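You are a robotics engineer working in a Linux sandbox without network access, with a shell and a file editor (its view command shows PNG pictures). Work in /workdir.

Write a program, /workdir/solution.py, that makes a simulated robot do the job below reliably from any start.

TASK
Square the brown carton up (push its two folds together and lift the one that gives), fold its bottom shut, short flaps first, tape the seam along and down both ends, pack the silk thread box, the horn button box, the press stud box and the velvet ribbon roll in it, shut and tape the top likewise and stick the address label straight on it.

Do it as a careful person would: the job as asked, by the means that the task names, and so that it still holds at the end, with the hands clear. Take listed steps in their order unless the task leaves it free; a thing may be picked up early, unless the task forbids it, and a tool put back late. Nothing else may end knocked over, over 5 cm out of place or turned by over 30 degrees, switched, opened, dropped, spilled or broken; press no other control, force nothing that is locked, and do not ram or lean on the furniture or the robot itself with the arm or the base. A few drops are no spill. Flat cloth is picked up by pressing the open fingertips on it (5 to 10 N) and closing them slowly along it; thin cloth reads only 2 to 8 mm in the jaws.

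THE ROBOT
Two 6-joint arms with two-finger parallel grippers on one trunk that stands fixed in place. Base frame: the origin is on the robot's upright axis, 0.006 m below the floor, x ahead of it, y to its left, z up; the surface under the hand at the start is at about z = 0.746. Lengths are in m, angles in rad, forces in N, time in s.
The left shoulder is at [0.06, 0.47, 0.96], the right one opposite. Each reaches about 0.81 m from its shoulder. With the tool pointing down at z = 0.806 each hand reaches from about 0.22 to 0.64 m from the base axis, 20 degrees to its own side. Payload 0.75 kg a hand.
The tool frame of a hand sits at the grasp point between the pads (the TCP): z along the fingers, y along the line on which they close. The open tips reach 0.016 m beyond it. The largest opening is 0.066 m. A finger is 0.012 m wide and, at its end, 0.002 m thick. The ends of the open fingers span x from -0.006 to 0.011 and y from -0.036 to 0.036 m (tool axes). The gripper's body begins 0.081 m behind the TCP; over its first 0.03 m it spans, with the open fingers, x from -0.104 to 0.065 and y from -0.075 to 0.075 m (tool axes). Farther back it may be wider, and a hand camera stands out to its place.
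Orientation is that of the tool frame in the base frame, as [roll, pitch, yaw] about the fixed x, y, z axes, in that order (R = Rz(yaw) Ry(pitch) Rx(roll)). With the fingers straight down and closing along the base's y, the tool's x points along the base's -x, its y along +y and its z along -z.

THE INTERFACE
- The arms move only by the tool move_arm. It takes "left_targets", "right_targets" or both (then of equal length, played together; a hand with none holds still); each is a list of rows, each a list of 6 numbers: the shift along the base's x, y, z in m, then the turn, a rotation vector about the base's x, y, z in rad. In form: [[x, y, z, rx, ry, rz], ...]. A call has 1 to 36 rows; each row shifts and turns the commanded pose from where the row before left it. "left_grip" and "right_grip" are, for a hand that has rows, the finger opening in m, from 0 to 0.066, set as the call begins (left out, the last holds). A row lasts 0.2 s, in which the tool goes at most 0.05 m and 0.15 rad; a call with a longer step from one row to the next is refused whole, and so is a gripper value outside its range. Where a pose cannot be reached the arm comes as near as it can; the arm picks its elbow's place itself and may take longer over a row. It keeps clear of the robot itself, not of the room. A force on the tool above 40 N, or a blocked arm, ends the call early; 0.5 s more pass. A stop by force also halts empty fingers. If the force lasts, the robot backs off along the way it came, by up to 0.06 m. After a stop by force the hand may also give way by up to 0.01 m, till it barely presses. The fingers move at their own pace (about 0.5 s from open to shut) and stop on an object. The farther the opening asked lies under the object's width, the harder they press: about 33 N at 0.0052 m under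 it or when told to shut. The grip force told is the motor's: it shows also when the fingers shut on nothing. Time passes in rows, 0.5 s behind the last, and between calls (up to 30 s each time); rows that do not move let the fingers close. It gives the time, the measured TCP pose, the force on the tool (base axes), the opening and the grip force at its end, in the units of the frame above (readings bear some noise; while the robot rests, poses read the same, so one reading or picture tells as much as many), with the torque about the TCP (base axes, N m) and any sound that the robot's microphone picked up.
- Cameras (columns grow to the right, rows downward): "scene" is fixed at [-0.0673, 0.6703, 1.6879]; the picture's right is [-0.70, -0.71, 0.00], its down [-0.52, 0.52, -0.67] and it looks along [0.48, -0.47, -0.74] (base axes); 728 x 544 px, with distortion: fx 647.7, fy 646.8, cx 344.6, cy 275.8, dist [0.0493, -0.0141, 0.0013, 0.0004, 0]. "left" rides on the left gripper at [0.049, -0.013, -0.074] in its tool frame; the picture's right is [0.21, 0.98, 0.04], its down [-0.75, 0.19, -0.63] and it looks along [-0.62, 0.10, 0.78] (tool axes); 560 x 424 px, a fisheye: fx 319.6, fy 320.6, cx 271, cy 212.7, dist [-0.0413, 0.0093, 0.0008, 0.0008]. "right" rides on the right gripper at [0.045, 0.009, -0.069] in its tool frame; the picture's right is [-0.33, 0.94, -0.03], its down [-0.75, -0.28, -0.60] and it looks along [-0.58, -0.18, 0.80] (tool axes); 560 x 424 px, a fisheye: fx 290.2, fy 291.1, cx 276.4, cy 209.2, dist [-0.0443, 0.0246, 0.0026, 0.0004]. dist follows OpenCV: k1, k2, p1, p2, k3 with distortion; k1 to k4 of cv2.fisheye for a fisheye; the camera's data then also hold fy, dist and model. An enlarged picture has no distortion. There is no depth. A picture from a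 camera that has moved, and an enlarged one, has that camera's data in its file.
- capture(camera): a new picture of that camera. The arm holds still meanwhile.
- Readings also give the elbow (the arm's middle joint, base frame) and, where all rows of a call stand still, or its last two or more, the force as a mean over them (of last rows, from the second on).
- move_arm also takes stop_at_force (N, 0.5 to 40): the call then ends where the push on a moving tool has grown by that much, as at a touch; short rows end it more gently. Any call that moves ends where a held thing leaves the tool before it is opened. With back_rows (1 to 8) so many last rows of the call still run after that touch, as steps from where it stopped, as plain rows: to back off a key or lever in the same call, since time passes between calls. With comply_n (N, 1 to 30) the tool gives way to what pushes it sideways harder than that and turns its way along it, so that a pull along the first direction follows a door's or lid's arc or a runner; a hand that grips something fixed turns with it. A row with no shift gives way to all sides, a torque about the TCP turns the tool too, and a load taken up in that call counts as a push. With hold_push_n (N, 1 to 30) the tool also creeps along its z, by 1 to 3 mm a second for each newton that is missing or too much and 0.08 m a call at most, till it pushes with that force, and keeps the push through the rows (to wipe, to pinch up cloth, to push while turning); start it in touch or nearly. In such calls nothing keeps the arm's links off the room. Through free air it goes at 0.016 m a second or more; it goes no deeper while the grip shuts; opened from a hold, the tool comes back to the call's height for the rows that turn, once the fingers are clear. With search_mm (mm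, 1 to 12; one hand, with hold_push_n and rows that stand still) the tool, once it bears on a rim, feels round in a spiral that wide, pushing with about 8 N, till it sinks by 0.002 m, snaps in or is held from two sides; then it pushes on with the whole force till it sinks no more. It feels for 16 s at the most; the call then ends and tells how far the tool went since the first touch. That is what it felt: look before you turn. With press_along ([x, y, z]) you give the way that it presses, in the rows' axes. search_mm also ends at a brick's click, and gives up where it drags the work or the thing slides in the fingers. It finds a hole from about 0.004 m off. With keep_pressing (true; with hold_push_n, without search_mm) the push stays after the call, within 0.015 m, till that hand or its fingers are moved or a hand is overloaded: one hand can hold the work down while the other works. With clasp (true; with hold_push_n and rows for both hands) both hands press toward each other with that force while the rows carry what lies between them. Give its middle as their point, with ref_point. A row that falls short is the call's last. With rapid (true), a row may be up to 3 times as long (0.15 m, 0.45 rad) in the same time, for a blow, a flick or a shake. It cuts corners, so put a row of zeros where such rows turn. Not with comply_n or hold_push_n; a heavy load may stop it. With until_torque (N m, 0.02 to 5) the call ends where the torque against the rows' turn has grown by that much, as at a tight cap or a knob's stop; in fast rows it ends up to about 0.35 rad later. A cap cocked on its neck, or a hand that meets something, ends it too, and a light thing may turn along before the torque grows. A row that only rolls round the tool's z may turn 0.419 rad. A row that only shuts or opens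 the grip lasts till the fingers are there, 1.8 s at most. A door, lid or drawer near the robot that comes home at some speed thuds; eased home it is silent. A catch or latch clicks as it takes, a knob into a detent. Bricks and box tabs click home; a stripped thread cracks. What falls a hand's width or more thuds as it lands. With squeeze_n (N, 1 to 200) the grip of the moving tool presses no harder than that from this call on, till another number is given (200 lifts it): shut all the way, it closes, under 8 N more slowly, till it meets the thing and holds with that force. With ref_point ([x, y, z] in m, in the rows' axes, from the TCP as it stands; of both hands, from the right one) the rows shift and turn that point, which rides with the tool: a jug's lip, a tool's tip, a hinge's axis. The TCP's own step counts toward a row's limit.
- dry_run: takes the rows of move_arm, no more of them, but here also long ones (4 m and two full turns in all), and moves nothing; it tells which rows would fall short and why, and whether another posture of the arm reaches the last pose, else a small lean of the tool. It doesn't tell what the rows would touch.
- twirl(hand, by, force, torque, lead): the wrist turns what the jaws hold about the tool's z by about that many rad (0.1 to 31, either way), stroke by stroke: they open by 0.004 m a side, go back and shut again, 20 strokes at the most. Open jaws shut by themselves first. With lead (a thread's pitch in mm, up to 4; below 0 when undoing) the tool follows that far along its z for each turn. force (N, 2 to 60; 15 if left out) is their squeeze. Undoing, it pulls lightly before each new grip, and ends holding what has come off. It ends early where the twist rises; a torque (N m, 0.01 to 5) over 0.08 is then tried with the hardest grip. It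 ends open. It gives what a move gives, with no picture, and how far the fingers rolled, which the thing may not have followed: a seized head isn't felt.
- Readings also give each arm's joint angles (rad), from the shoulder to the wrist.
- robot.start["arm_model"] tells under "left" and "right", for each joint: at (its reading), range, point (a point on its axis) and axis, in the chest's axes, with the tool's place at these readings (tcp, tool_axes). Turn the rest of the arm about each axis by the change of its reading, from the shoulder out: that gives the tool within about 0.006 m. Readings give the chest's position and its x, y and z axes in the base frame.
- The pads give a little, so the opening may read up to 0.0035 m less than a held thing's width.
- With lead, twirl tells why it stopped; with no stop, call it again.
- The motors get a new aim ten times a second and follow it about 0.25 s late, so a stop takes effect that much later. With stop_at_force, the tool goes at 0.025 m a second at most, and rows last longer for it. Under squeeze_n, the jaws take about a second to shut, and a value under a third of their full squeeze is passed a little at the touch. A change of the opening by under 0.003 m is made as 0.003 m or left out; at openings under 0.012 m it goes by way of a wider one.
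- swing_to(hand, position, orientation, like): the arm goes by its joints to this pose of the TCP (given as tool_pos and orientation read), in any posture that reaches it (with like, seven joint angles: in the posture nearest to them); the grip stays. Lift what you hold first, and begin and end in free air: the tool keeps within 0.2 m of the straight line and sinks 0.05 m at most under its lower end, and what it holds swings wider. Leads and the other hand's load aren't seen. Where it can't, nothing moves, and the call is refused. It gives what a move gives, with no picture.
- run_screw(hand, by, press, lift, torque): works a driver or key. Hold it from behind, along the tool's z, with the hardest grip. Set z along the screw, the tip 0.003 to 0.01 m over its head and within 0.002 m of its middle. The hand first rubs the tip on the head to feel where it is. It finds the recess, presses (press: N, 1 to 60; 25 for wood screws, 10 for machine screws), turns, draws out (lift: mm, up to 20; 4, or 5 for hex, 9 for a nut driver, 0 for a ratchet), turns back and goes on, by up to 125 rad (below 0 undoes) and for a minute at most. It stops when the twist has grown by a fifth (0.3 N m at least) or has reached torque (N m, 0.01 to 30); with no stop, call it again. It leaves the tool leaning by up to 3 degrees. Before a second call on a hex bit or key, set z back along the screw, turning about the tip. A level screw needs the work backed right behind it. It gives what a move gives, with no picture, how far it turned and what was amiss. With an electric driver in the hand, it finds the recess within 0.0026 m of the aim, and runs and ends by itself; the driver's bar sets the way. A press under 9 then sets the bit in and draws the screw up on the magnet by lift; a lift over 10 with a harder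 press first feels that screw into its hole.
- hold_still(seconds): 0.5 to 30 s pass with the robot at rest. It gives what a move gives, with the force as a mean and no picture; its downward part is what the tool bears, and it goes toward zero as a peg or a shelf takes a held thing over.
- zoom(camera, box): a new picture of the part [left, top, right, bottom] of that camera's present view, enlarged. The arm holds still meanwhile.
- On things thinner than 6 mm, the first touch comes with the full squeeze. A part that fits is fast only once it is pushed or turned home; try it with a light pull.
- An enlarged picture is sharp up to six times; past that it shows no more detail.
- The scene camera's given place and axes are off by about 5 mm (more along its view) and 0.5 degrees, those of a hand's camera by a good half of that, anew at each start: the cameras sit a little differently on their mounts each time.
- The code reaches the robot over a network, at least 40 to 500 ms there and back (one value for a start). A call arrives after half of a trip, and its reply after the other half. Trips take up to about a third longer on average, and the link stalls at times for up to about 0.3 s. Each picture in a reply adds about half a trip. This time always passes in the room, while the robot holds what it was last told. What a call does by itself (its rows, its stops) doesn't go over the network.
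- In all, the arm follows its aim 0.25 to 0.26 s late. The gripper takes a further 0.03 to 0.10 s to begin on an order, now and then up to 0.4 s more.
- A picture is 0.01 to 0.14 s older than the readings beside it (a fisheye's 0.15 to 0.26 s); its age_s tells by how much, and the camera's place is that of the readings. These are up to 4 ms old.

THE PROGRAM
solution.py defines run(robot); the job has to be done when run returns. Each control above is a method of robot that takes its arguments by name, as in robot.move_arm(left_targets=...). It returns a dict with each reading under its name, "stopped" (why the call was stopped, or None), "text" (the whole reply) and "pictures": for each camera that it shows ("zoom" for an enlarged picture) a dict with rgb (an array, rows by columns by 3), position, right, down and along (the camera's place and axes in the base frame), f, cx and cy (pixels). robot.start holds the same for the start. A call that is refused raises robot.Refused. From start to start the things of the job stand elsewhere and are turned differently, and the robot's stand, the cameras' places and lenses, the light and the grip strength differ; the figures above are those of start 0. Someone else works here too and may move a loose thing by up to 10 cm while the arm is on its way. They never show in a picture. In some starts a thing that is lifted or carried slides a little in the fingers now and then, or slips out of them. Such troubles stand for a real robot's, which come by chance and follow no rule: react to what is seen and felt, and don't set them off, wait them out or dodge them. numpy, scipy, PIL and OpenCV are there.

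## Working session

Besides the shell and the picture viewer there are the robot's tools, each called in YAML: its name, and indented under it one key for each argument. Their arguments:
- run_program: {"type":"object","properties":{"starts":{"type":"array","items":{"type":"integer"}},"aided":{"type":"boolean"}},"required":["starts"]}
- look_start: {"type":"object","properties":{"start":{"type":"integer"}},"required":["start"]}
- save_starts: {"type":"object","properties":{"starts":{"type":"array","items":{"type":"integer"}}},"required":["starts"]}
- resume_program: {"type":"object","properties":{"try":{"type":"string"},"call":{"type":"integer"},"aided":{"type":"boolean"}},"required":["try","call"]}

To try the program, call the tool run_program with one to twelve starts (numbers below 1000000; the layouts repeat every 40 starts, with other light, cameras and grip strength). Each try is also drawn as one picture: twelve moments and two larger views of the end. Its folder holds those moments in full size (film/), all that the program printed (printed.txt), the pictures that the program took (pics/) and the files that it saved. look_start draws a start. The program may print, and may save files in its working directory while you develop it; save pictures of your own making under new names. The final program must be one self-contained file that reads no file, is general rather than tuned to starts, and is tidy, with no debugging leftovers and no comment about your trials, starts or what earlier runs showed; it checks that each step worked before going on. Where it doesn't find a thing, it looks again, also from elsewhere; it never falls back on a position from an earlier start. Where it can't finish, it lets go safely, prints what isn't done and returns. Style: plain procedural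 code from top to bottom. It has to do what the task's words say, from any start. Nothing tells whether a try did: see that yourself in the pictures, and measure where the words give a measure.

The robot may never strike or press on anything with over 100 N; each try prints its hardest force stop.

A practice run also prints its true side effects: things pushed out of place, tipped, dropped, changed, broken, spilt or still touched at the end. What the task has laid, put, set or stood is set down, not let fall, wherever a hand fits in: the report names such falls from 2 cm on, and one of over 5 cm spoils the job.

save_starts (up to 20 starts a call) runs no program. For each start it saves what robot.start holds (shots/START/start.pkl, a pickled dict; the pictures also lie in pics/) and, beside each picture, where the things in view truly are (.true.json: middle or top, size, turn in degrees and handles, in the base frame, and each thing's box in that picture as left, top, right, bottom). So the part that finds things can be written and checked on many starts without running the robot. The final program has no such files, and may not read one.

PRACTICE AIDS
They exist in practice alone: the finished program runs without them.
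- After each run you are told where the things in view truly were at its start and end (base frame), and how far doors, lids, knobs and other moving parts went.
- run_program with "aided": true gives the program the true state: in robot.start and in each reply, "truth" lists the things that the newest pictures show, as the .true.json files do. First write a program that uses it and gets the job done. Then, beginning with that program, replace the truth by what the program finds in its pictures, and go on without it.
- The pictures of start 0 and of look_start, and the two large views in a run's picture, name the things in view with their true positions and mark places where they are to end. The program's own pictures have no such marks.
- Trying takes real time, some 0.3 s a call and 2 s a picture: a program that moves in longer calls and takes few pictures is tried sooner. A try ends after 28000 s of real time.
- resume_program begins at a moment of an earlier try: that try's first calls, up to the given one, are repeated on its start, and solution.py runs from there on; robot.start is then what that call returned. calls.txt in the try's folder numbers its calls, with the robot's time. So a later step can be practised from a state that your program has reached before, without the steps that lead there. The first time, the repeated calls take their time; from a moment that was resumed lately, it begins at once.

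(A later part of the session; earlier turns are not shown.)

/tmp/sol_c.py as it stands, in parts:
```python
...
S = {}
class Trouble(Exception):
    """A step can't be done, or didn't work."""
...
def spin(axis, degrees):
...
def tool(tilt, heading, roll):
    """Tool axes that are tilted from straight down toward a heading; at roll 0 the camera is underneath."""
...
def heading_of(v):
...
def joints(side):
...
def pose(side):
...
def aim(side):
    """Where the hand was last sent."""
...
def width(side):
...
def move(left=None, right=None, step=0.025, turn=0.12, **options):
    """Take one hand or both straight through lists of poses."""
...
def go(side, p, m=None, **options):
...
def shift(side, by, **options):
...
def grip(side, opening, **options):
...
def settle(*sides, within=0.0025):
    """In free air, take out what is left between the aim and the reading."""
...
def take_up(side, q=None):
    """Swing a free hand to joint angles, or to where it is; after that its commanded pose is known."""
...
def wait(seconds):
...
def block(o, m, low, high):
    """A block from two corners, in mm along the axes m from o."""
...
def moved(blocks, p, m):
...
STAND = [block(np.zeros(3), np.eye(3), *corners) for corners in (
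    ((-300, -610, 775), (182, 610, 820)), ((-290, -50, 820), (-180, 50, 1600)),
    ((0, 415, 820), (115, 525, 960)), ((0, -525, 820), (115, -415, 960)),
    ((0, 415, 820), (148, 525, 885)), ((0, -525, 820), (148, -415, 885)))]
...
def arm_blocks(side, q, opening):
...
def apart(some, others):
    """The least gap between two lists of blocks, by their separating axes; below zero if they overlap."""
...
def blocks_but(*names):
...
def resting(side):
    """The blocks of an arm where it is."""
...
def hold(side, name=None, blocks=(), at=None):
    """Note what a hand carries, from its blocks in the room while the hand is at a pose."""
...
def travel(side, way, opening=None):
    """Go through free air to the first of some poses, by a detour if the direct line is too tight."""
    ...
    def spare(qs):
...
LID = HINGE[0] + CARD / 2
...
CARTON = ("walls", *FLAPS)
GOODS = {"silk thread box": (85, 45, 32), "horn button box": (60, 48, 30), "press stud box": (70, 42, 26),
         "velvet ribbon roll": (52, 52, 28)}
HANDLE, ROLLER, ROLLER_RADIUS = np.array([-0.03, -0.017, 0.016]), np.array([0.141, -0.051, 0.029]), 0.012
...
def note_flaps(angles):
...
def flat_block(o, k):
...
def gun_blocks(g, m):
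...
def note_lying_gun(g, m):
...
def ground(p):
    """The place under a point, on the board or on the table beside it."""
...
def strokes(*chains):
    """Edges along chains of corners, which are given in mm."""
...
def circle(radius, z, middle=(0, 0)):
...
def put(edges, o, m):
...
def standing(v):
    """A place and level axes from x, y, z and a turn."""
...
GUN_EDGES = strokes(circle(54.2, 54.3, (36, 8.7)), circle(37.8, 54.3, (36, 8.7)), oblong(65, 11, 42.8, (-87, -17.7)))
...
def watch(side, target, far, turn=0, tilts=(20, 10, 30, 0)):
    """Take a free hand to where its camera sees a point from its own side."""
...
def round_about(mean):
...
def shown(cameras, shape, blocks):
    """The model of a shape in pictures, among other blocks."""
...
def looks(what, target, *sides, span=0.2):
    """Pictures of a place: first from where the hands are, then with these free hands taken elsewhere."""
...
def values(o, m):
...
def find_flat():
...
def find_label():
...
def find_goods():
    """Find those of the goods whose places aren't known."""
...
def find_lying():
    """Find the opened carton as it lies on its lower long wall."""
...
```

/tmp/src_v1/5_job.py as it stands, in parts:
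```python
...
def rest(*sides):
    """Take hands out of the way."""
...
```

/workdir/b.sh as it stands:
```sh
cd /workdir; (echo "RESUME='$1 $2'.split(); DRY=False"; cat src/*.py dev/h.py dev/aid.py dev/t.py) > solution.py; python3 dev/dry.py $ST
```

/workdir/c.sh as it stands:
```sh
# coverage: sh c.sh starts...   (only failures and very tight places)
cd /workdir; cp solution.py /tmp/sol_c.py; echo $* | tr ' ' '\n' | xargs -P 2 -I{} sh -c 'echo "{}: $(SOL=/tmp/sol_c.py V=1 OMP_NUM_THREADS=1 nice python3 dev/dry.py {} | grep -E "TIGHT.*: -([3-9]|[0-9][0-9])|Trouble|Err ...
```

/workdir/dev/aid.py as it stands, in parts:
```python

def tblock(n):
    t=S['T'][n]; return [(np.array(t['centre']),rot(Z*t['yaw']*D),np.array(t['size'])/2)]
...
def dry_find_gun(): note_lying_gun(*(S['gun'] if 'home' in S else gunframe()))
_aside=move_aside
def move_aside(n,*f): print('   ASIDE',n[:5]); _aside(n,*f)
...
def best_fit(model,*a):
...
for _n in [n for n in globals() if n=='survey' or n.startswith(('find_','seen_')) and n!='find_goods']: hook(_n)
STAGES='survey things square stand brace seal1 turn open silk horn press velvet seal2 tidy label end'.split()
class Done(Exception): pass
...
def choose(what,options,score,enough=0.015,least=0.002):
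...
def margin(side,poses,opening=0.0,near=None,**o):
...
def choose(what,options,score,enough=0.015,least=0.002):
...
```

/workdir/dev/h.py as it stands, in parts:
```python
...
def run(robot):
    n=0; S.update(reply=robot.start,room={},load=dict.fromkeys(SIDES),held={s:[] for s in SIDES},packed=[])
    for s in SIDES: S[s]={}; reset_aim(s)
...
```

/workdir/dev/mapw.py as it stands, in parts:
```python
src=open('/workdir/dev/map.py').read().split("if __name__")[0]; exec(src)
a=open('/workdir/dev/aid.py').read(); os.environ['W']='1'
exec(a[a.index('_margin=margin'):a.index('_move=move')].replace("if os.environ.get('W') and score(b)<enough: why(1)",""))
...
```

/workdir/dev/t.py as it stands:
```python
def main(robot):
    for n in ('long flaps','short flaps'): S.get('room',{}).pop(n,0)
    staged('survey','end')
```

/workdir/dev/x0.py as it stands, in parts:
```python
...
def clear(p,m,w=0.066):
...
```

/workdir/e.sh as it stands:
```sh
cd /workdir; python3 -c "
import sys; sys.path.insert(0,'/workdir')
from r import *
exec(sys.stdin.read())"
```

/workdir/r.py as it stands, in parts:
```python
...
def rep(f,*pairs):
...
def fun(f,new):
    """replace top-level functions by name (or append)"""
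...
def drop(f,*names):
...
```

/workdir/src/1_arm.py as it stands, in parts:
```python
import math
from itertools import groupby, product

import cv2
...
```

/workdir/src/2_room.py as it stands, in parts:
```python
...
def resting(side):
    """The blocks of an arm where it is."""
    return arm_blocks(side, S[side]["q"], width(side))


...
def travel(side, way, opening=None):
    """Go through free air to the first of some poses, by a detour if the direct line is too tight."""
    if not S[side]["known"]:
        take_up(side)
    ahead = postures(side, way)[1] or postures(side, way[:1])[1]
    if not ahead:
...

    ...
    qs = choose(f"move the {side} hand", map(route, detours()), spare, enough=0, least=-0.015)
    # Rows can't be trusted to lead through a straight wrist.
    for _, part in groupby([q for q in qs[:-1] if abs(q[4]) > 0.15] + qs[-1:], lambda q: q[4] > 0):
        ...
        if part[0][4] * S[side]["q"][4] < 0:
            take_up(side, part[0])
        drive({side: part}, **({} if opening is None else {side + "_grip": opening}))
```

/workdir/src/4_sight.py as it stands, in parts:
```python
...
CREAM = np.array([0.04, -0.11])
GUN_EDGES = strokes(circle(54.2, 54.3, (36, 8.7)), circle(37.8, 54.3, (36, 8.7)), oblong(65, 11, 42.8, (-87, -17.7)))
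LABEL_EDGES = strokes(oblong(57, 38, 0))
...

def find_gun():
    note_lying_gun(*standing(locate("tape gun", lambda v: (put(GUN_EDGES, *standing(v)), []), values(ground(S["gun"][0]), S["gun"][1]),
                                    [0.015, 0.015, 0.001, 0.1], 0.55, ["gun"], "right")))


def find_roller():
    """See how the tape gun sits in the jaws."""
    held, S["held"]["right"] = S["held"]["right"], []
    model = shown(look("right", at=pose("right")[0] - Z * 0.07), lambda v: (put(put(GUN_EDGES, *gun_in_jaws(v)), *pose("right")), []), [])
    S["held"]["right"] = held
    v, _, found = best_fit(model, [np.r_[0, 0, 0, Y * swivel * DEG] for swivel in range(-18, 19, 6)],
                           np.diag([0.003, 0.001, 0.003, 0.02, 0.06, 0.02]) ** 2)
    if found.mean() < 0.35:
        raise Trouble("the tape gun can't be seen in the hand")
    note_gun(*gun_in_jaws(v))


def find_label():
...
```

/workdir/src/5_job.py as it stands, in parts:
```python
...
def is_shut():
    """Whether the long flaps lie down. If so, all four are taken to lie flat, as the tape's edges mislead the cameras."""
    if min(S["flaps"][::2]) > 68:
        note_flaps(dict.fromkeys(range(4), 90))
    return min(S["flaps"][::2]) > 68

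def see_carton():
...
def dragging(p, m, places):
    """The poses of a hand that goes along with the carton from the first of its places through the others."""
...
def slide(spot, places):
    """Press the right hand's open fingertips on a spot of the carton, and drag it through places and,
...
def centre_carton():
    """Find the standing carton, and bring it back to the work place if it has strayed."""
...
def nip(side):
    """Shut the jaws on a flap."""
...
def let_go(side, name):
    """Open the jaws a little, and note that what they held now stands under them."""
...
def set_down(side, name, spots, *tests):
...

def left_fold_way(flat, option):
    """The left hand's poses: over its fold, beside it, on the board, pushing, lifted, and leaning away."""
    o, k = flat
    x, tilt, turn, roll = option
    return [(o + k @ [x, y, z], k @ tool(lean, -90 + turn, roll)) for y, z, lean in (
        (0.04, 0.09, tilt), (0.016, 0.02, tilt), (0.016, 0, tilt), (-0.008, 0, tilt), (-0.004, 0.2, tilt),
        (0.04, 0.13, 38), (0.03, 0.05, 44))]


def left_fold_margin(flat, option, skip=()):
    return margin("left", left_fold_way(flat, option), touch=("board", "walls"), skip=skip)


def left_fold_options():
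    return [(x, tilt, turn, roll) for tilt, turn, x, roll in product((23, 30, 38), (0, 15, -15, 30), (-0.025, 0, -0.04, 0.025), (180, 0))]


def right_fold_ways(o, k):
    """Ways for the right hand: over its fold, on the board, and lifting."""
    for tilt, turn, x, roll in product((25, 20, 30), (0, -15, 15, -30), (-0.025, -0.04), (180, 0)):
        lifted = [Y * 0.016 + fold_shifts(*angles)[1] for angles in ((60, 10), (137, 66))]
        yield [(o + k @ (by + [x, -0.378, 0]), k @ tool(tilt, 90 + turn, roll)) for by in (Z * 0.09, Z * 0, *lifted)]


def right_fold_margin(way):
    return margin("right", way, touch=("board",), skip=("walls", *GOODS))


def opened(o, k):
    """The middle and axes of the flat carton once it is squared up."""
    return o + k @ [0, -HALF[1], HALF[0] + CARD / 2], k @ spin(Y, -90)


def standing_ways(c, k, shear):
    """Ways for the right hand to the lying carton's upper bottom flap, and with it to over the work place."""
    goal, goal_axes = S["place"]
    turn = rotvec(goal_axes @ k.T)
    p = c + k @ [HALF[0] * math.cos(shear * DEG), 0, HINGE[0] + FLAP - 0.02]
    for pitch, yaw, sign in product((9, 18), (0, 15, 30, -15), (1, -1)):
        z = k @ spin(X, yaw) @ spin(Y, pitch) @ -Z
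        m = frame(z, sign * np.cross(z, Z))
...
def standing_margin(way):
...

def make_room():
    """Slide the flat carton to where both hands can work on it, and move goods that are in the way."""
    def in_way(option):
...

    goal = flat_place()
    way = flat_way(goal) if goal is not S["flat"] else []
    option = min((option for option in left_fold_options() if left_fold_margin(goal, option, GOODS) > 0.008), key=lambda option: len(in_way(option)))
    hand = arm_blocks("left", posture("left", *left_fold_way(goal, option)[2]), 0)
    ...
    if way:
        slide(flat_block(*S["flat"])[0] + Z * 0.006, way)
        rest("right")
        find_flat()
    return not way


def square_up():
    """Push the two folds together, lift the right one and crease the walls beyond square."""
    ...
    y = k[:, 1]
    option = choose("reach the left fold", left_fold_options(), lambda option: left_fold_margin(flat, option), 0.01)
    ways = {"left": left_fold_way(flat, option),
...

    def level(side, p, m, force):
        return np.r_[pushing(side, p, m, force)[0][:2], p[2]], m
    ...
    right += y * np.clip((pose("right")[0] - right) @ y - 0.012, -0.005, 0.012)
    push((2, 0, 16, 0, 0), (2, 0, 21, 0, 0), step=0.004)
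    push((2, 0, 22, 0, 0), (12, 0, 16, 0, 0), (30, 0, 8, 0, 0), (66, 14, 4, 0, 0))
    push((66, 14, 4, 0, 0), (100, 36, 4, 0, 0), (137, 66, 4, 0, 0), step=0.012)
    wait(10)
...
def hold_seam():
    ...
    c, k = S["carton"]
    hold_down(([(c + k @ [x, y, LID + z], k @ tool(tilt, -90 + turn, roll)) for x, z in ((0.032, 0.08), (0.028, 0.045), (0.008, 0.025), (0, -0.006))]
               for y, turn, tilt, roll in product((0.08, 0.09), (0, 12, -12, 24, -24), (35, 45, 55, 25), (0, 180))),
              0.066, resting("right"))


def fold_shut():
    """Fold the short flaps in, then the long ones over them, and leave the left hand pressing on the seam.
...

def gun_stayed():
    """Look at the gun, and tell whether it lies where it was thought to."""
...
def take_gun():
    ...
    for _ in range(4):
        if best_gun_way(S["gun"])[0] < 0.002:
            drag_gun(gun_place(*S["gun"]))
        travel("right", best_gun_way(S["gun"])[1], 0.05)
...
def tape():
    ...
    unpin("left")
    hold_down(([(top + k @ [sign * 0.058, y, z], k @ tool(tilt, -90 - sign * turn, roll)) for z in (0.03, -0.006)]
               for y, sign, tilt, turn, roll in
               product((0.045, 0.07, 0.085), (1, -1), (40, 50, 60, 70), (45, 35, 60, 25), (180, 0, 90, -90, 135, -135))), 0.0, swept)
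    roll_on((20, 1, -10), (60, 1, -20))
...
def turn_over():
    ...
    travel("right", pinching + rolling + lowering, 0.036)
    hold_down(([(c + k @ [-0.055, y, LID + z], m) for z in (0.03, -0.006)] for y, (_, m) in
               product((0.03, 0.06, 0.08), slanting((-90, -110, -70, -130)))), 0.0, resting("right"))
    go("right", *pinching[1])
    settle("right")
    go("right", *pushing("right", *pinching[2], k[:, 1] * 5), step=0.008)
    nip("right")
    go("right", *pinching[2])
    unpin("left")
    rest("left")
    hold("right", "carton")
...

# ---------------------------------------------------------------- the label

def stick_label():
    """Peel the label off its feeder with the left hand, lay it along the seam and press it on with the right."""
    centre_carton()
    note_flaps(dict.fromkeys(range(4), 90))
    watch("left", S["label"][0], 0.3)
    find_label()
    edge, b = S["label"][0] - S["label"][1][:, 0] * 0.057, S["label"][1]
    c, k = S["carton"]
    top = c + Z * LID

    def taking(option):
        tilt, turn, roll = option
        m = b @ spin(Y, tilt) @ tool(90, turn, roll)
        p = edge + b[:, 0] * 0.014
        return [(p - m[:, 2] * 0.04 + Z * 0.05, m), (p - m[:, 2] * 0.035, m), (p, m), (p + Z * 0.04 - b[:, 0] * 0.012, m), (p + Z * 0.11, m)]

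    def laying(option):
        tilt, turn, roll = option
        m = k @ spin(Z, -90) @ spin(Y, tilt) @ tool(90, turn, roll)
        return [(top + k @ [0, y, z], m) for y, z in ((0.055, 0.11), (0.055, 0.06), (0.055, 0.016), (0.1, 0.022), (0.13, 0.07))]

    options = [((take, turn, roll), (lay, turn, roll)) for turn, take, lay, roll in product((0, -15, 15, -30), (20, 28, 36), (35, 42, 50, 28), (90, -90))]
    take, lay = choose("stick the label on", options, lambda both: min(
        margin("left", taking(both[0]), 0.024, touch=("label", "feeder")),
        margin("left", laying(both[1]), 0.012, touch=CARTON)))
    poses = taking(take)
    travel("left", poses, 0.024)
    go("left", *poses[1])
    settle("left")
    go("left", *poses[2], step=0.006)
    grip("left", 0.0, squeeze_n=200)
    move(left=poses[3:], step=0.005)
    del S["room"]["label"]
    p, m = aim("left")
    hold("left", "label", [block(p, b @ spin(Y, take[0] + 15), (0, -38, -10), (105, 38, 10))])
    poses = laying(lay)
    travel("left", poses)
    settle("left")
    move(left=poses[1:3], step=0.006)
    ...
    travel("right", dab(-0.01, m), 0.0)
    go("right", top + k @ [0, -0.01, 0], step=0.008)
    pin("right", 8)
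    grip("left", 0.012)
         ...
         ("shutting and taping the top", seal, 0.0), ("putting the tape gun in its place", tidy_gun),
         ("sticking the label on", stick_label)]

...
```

View /workdir/pics/m.png

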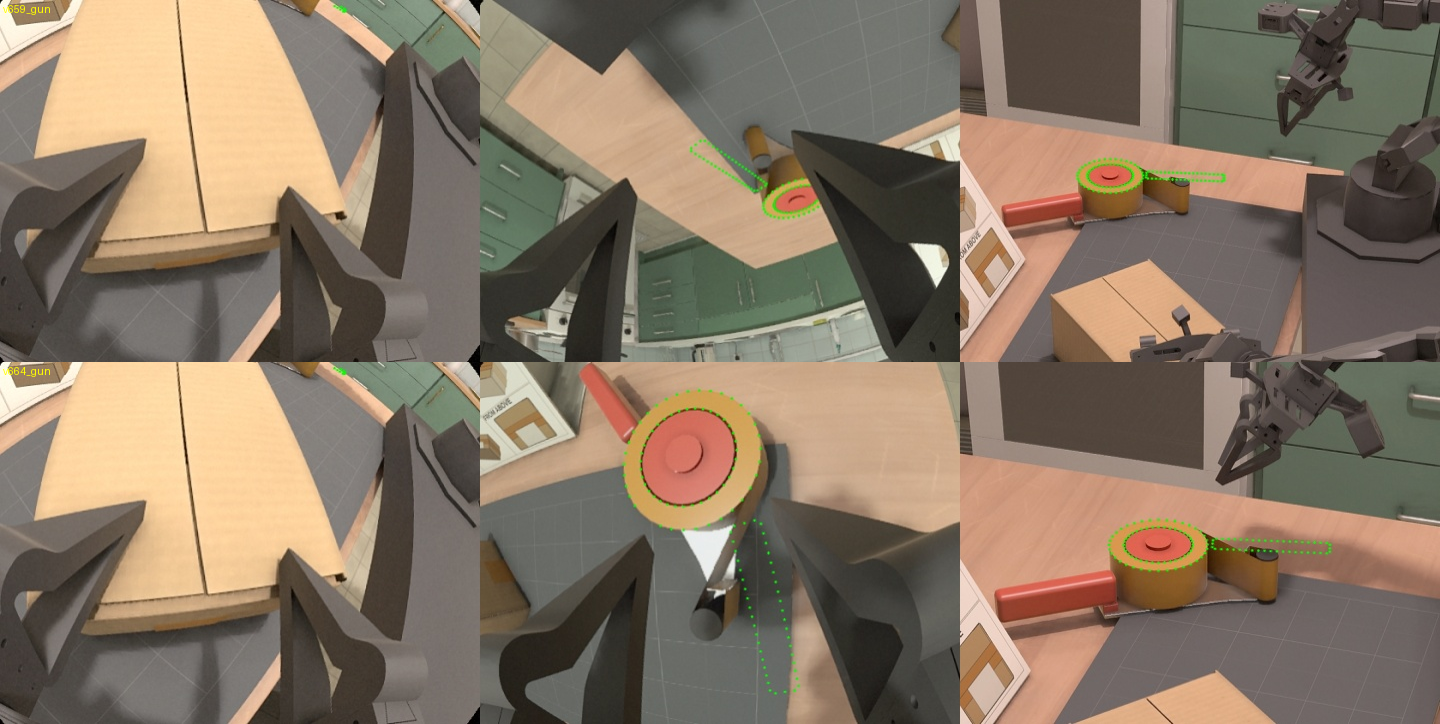

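```bash
cd /workdir && sh e.sh <<'EOF'
fun(A,'''
def pin(side, p, m, force):
    """Press down on a spot, and keep pressing."""
    S["pinned"][side] = p, m
    move(**{side: [(p, m), pushing(side, p, m, -Z * force)]}, step=0.008)


def unpin(side):
    p, m = S["pinned"].pop(side)
    move(**{side: [(p, m), (p + Z * 0.018, m), (p + Z * 0.025 - m[:, 2] * 0.03, m)]}, step=0.008)
''')
rep(R,'return arm_blocks(side, S[side]["q"], width(side))','return arm_blocks(side, joints(side), width(side))',
'''            take_up(side, part[0])
''','''            with suppress(S["robot"].Refused):
                take_up(side, part[0])
''',"# Rows can't be trusted to lead through a straight wrist.","# A swing leads through a straight wrist more surely than rows do.")
rep(A,'import math\n','import math\nfrom contextlib import suppress\n')
fun(V,'''
def find_gun():
    """Find the tape gun's roll, and then which way its handle points."""
    def shape(v):
        return put(GUN_EDGES - HUB, *standing(v)), []

    g, k = S["gun"]
    mean, cov = values(ground(g + k @ HUB), k), np.diag([0.015, 0.015, 0.002, 0.1]) ** 2
    for cameras in looks("tape gun", g + Z * 0.05, "right"):
        model = shown(cameras, shape, blocks_but("leaflet", "board", "gun"))
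        for seeds in ([mean], round_about(mean)):
            v = best_fit(model, seeds, cov)[0]
            v, _, found = best_fit(model, [np.r_[ground(v[:3]), v[3] + turn] for turn in np.arange(0, 6.1, 0.3)], cov)
            if found.mean() > 0.58 and len(found) > 60:
                hub, k = standing(v)
                return note_lying_gun(ground(hub) - k @ HUB, k)
''')
rep(V,'GUN_EDGES = strokes(circle(54.2, 54.3, (36, 8.7)), circle(37.8, 54.3, (36, 8.7)),','HUB = np.array([0.036, 0.0087, 0])\nGUN_EDGES = strokes(circle(54.2, 54.3, HUB * 1000), circle(37.8, 54.3, HUB * 1000),')
rep(J,'''    x, tilt, turn, roll = option
    return [(o + k @ [x, y, z], k @ tool(lean, -90 + turn, roll)) for y, z, lean in (
        (0.04, 0.09, tilt), (0.016, 0.02, tilt), (0.016, 0, tilt), (-0.008, 0, tilt), (-0.004, 0.2, tilt),
        (0.04, 0.13, 38), (0.03, 0.05, 44))]''','''    x, turn, roll = option
    return [(o + k @ [x, y, z], k @ tool(lean, -90 + turn, roll)) for y, z, lean in (
        (0.04, 0.09, 23), (0.016, 0.02, 23), (0.016, 0, 23), (-0.008, 0, 23), (-0.004, 0.2, 23), (0.04, 0.13, 38), (0.03, 0.05, 44))]''',
'''on the board, pushing, lifted, and leaning away."""''','''on the board, pushing, lifted, and leaning away.
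    With this lean the fingertips' edge meets the fold level with its crease."""''',
'''[(x, tilt, turn, roll) for tilt, turn, x, roll in product((23, 30, 38), (0, 15, -15, 30),''','''[(x, turn, roll) for turn, x, roll in product((0, 15, -15, 30),''',
'''    push((2, 0, 16, 0, 0), (2, 0, 21, 0, 0), step=0.004)
    push((2, 0, 22, 0, 0), (12, 0, 16, 0, 0), (30, 0, 8, 0, 0), (66, 14, 4, 0, 0))
''','''    for force in (23, 28, 33):
        push((2, 0, 16, 0, 0), (2, 0, force, 0, 0), step=0.004)
        flat_span = span()
        push((2, 0, force, 0, 0), (6, 0, force, 0, 0), (14, 0, 16, 0, 0), (30, 0, 8, 0, 0))
        if span() < flat_span - 0.007:
            break
        push((30, 0, 8, 0, 0), (14, 0, 13, 0, 0), (2, 0, 14, 0, 0))
    else:
        push((2, 0, 14, 0, 0), (2, 0, -6, 0, 0))
        raise Trouble("neither fold gives")
    push((30, 0, 8, 0, 0), (66, 14, 4, 0, 0))
''','''    def level(side, p, m, force):''','''    def span():
        return np.linalg.norm(pose("left")[0] - pose("right")[0])

    def level(side, p, m, force):''',
'''if min(S["flaps"][::2]) > 68:''','''if min(S["flaps"][::2]) > 63:''','''return min(S["flaps"][::2]) > 68''','''return min(S["flaps"][::2]) > 63''',
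'(0.008, 0.025), (0, -0.006))]','(0.008, 0.025), (0, 0))]','''0.066, resting("right"))


def fold_shut''','''0.066, resting("right"), 16)


def fold_shut''',
'''k @ tool(tilt, -90 - sign * turn, roll)) for z in (0.03, -0.006)]''','''k @ tool(tilt, -90 - sign * turn, roll)) for z in (0.03, 0)]''','0.0, swept)','0.0, swept, 16)',
'''LID + z], m) for z in (0.03, -0.006)] for y, (_, m) in''','''LID + z], m) for z in (0.03, 0)] for y, (_, m) in''','''-70, -130)))), 0.0, resting("right"))''','''-70, -130)))), 0.0, resting("right"), 7)''',
'''k[:, 1] * 5), step=0.008)
    nip("right")''','''k[:, 1] * 5), step=0.008)
    if np.linalg.norm(pose("right")[0] - pinching[2][0]) > 0.012:
        go("right", *pinching[1], step=0.008)
        raise Trouble("the lower flap doesn't give way")
    nip("right")''',
'''    go("right", top + k @ [0, -0.01, 0], step=0.008)
    pin("right", 8)''','''    pin("right", top + k @ [0, -0.01, 0], m, 8)''',
'''        if best_gun_way(S["gun"])[0] < 0.002:
            drag_gun(gun_place(*S["gun"]))''','''        if best_gun_way(S["gun"])[0] < 0.002 or not gun_near(S["home"], 0.15, 35):
            drag_gun(gun_place(*S["home"]))''','packed=[])','packed=[], pinned={})')
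fun(J,'''
def hold_down(ways, opening, beside, force):
    """Pin the carton with the left hand, by the first of these ways that is clear of the blocks beside."""
    way = choose("hold the carton down", ways, lambda way: margin("left", way, opening, touch=CARTON, beside=beside))
    travel("left", way, opening)
    settle("left")
    move(left=way[1:], step=0.008)
    pin("left", *way[-1], force)


def gun_stayed():
    """Look at the gun, and tell whether it lies where it was thought to."""
    before = S["gun"]
    find_gun()
    return gun_near(before, 0.015, 10)


def drag_gun(goal):
    """Take the gun's handle from above, and drag the gun to another place."""
    def ways():
        g, k = S["gun"]
        short = heading_of(goal[1][:, 0] @ k)
        for turn, tilt, roll in product((short, short - math.copysign(360, short)), (0, -12, 12, -24), (180, 0)):
            places = [(g + (goal[0] - g) * min(1, 1.5 * part), k @ spin(Z, turn * part ** 1.5)) for part in np.linspace(0, 1, 13)]
            way = dragging(g + k @ (HANDLE + [-0.025, 0, 0.004]), k @ tool(tilt, 0, roll), places)
            yield [(way[0][0] + Z * 0.09, way[0][1]), *way, (way[-1][0] + Z * 0.09, way[-1][1])], places

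    def best_way():
        return choose("drag the tape gun", ways(), lambda both: min(
            margin("right", both[0], 0.05, touch=("board",), skip=("gun",)),
            apart([b for place in both[1][2:] for b in gun_blocks(*place)], STAND + blocks_but("board", "gun"))), 0.008)[0]

    for _ in range(3):
        travel("right", best_way(), 0.05)
        if gun_stayed():
            break
    way = best_way()
    travel("right", way)
    settle("right")
    go("right", *way[1], step=0.012)
    grip_handle()
    move(right=way[2:-1], step=0.008, turn=0.06)
    grip("right", 0.05)
    note_lying_gun(*goal)
    go("right", *way[-1])
    find_gun()


def tidy_gun():
    watch("right", S["gun"][0], 0.33)
    find_gun()
    if not gun_near(S["home"], 0.03, 18):
        drag_gun(S["home"])
    if not gun_near(S["home"], 0.03, 18):
        raise Trouble("the tape gun is out of its place")


def free_hand(side):
    """Put down what a hand holds, or note where it has dropped that, and take the hand clear. The label stays in it."""
    wait(1)
    load, gripping = S["load"][side], width(side) > 0.0008 and S["reply"][side + "_grasp_force"] > 4
    if side in S["pinned"]:
        unpin(side)
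    if load in ("gun", *GOODS) and gripping:
        draw_back(side)
        if load == "gun":
            return put_gun_back(0.0)
        return set_down(side, load, board_spots(lambda p: np.linalg.norm(p - aim(side)[0])), lambda: True)
    if load in GOODS:
        let_go(side, load)
    elif load == "gun":
        c, k, _ = moved(S["held"][side], *pose(side))[0]
        note_lying_gun(ground(c), spin(Z, heading_of(k[:, 0])))
    elif load == "carton" and gripping:
        shift(side, -Z * 0.04, step=0.006)
    if load != "label":
        hold(side)
        if gripping:
            grip(side, min(0.066, width(side) + 0.016))
    draw_back(side)
''')
before(J,'gun_stayed','''
def gun_near(place, far, degrees):
    g, k = S["gun"]
    return np.linalg.norm(g - place[0]) < far and abs(heading_of(k[:, 0] @ place[1])) < degrees
''')
rep(R,'''    if not S[side]["known"]:
        take_up(side)
''','''    if not S[side]["known"]:
        take_up(side)
''')
rep('dev/h.py','packed=[])','packed=[],pinned={})')
rep('dev/aid.py','_aside=move_aside','''_pushing=pushing
def pushing(side,p,m,f): return (p,m) if DRY and side in S['pinned'] else _pushing(side,p,m,f)
_aside=move_aside''')
EOF
grep -n "def stick_label" -A62 src/5_job.py | grep -n "" | head -0; ST=12 sh s.sh - survey end; sh c.sh 0 3 4 11 13 14 8 17
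```

```text
28 L[393 -31 753] e[0 0 0] 0d F[0 0 1] g3.0 R[ 356 -349 832] e[0 0 0] 0d F[ 0 -2 1] g3.0   heard:  
29 L[393 -31 753] e[0 0 0] 0d F[0 0 1] g3.0 R[ 353 -361 762] e[0 0 0] 0d F[ 0 -2 1] g3.0   heard:  
30 L[406 -9 753] e[0 0 0] 0d F[0 0 1] g3.0 R[ 353 -380 762] e[0 0 0] 0d F[ 0 -2 1] g3.0   heard:  
Traceback (most recent call last):
  File "/workdir/solution.py", line 2062, in erect
  File "/workdir/solution.py", line 1459, in square_up
Trouble: neither fold gives

END 30 90
0: [square] neither fold gives; 
3: [square] neither fold gives; 
4: [square] neither fold gives; 
8: [square] neither fold gives; 
11: [square] neither fold gives; 
13: [square] there is no place to square the carton up; 
14: [square] neither fold gives; 
17: [square] neither fold gives; 
```

```bash
cd /workdir && sh e.sh <<'EOF'
rep('dev/aid.py',"if DRY and side in S['pinned'] else","if DRY and (side in S['pinned'] or sys._getframe(1).f_code.co_name=='level') else",'def tblock(n):','import sys\ndef tblock(n):')
fun(J,'''
def left_fold_way(flat, option):
    """The left hand's poses: over its fold, beside it, on the board, pushing, lifted, and leaning away."""
    o, k = flat
    x, tilt, turn, roll = option
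    return [(o + k @ [x, y, z], k @ tool(lean, -90 + turn, roll)) for y, z, lean in (
        (0.04, 0.09, tilt), (0.016, 0.02, tilt), (0.016, 0, tilt), (-0.008, 0, tilt), (-0.004, 0.2, tilt),
        (0.04, 0.13, 38), (0.03, 0.05, 44))]


def left_fold_options(tilt):
    return [(x, tilt, turn, roll) for turn, x, roll in product((0, 15, -15, 30), (-0.025, 0, -0.04, 0.025), (180, 0))]


def flat_place():
    """Where the flat carton lies, if it can be squared up there; else the nearest place where it can with some to spare.
    Also gives the left hand's tilt: the more it tilts, the higher it meets the fold and the harder it has to push."""
    def suits(*flat):
        return (apart([block(*flat, (-126, -362, 0), (126, 0, 150))], STAND + S["room"]["feeder"] + S["room"]["gun"]) > 0.015
                and any(left_fold_margin(flat, option, GOODS) > 0.008 for option in left_fold_options(tilt))
                and any(right_fold_margin(way) > 0.005 for way in right_fold_ways(*flat))
                and any(standing_margin(way) > 0.003 for way in standing_ways(*opened(*flat), 0)))

    o, b = S["board"]
    places = [(o + b @ [x, y, 0], b @ spin(Z, turn)) for x, y, turn in
              product(np.arange(-0.12, 0.05, 0.015), np.arange(0.12, 0.35, 0.015), (0, 8, -8, 16))]
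    places.sort(key=lambda at: np.linalg.norm(at[0] - S["flat"][0]) + 0.1 * np.linalg.norm(at[1] - S["flat"][1]))
    for tilt in (23, 26, 30):
        if suits(*S["flat"]):
            return S["flat"], tilt
        for p, k in places:
            if all(suits(p + k @ by * 0.012, k) for by in (X - Y, Y, -X, 0 * X)):
                return (p, k), tilt
    raise Trouble("there is no place to square the carton up")


def erect():
    find_flat()
    find_goods()
    for _ in range(4):
        goal, tilt = flat_place()
        make_room(goal, tilt)
        if goal is S["flat"]:
            break
        slide(flat_block(*S["flat"])[0] + Z * 0.006, flat_way(goal))
        rest("right")
        find_flat()
    square_up(tilt)
    rest("left", "right")
    if abs(find_lying()[2]) > 35:
        raise Trouble("the carton has sprung back")
''')
rep(J,'''def make_room():
    """Slide the flat carton to where both hands can work on it, and move goods that are in the way."""''','''def make_room(goal, tilt):
    """Move goods that are in the way of the flat carton, of the left hand at its fold, or of the work place."""''','''    goal = flat_place()
''','','in left_fold_options() if left_fold_margin(goal','in left_fold_options(tilt) if left_fold_margin(goal','''    if way:
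        slide(flat_block(*S["flat"])[0] + Z * 0.006, way)
        rest("right")
        find_flat()
    return not way
''','','def square_up():','def square_up(tilt):','left_fold_options(), lambda','left_fold_options(tilt), lambda')
drop(J,'stick_label')
rep(J,'''# ---------------------------------------------------------------- the label
''','''# ---------------------------------------------------------------- the label

def peeling_way(tilt, turn, roll):
    """The left hand's poses to the label's free end, and up with it."""
    o, b = S["label"]
    p, m = o - b[:, 0] * 0.043, b @ spin(Y, tilt) @ tool(90, turn, roll)
    return [(p - m[:, 2] * 0.04 + Z * 0.05, m), (p - m[:, 2] * 0.035, m), (p, m), (p + Z * 0.04 - b[:, 0] * 0.012, m), (p + Z * 0.11, m)]


def laying_ways(turn, roll):
    """Ways for the left hand to lay the label along the seam, and to slip off it."""
    c, k = S["carton"]
    for tilt in (35, 42, 50, 28):
        m = k @ spin(Z, -90) @ spin(Y, tilt) @ tool(90, turn, roll)
        yield [(c + k @ [0, y, LID + z], m) for y, z in ((0.055, 0.11), (0.055, 0.06), (0.055, 0.016), (0.1, 0.022), (0.13, 0.07))]


def laying_margin(way):
    return margin("left", way, 0.012, touch=CARTON)


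def peel_label():
    """Peel the label off its feeder with the left hand."""
    def room(option):
        return min(margin("left", peeling_way(*option), 0.024, touch=("label", "feeder")), max(map(laying_margin, laying_ways(*option[1:]))))

    centre_carton()
    note_flaps(dict.fromkeys(range(4), 90))
    watch("left", S["label"][0], 0.3)
    find_label()
    option = choose("take the label", ((tilt, turn, roll) for turn, tilt, roll in product((0, -15, 15, -30), (20, 28, 36), (90, -90))), room)
    way = peeling_way(*option)
    travel("left", way, 0.024)
    go("left", *way[1])
    settle("left")
    go("left", *way[2], step=0.006)
    grip("left", 0.0, squeeze_n=200)
    move(left=way[3:], step=0.005)
    S["room"]["label"], S["label grip"] = [], option[1:]
    hold("left", "label", [block(way[-1][0], S["label"][1] @ spin(Y, option[0] + 15), (0, -38, -10), (105, 38, 10))])


def stick_label():
    """Lay the label along the seam with the left hand, and press it on with the right."""
    c, k = S["carton"]

    def dab(y, m):
        return [(c + k @ [0, y, LID + z], m) for z in (0.04, -0.01, 0.04)]

    way = choose("lay the label on", laying_ways(*S["label grip"]), laying_margin)
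    travel("left", way)
    settle("left")
    move(left=way[1:3], step=0.006)
    hold("left")
    m = choose("press the label on", (k @ tool(*v) for v in product((20, 30, 10), (90, 60, 120, 30), (0, 180, 90, -90))),
               lambda m: margin("right", dab(-0.01, m)[:2], touch=CARTON, beside=resting("left")))
    travel("right", dab(-0.01, m), 0.0)
    pin("right", c + k @ [0, -0.01, LID], m, 8)
    grip("left", 0.012)
    move(left=way[3:], step=0.005)
    rest("left")
    unpin("right")
    for y in (0.015, 0.04, 0.06, -0.035):
        move(right=dab(y, m), step=0.01)
    see_carton()

''','''("sticking the label on", stick_label)]''','''("peeling the label off", peel_label), ("sticking it on", stick_label)]''')
rep('dev/aid.py','tidy label end','tidy peel label end')
EOF
grep -n -B3 -A3 "the steps" src/5_job.py | head -12; ST=12 sh s.sh - survey end; time sh c.sh 0 3 4 11 13 14 8 17
```

```text
936-    see_carton()
937-
938-
939:# ---------------------------------------------------------------- the steps
940-# Each step begins with a look, so that it can be tried again, and ends with a check.
941-
942-def prepare():
END 387 1069
0: 
3: 
4: 
8: 
11: 
13: 
14: [press] move the right hand: -5; 
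17: 
real	2m2.991s
user	3m52.466s
sys	0m0.414s
```

```bash
cd /workdir && wc -l src/*.py && cat s.sh g.sh && ls runs | tail -8
```

```text
  272 src/1_arm.py
  220 src/2_room.py
   74 src/3_things.py
  536 src/4_sight.py
 1101 src/5_job.py
 2203 total
# sh s.sh RUN FIRST LAST  (resume at a stage)   |  ST=n sh s.sh - survey LAST
cd /workdir; echo "def main(robot):
    for n in ('long flaps','short flaps'): S.get('room',{}).pop(n,0)
    staged('$2','${3:-end}')" > dev/t.py
if [ "$1" = - ]; then sh b.sh; else r=$(basename $(ls -d runs/$1* | head -1)); n=$(grep "STAGE $2 at" runs/$r/printed.txt | awk '{print $4}'); echo "resume $r $n"; sh b.sh $r $n; fi
# sh g.sh RUN_startN  [from to]   events only, or all calls in a range
cd /workdir; f=runs/$(echo $1 | sed 's/_/_start/')/printed.txt
if [ -n "$2" ]; then grep -v '^ *$' $f | awk -v a=$2 -v b=$3 '$1~/^[0-9]+$/{n=$1} n>=a&&n<=b'; else grep -v '^ *$' $f | grep -vE 'TIGHT.*: [0-9]' | grep -E '^[^0-9]|stopped|REACH|thud|snap|force|left the' | sed -E 's/\|.*//' | grep -E "${G:-.}"; fi | sed -E 's/ [BFLR][BT]=(89|90)//g; s/ +/ /g; s/\[ /[/g; s/W90 //; s/ t90//; s/ g0.0//g; s/ [01]d//g' | cut -c1-${C:-170}
094_start12
094_start13
094_start3
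095_start12
096_start0
096_start12
096_start13
096_start3
```

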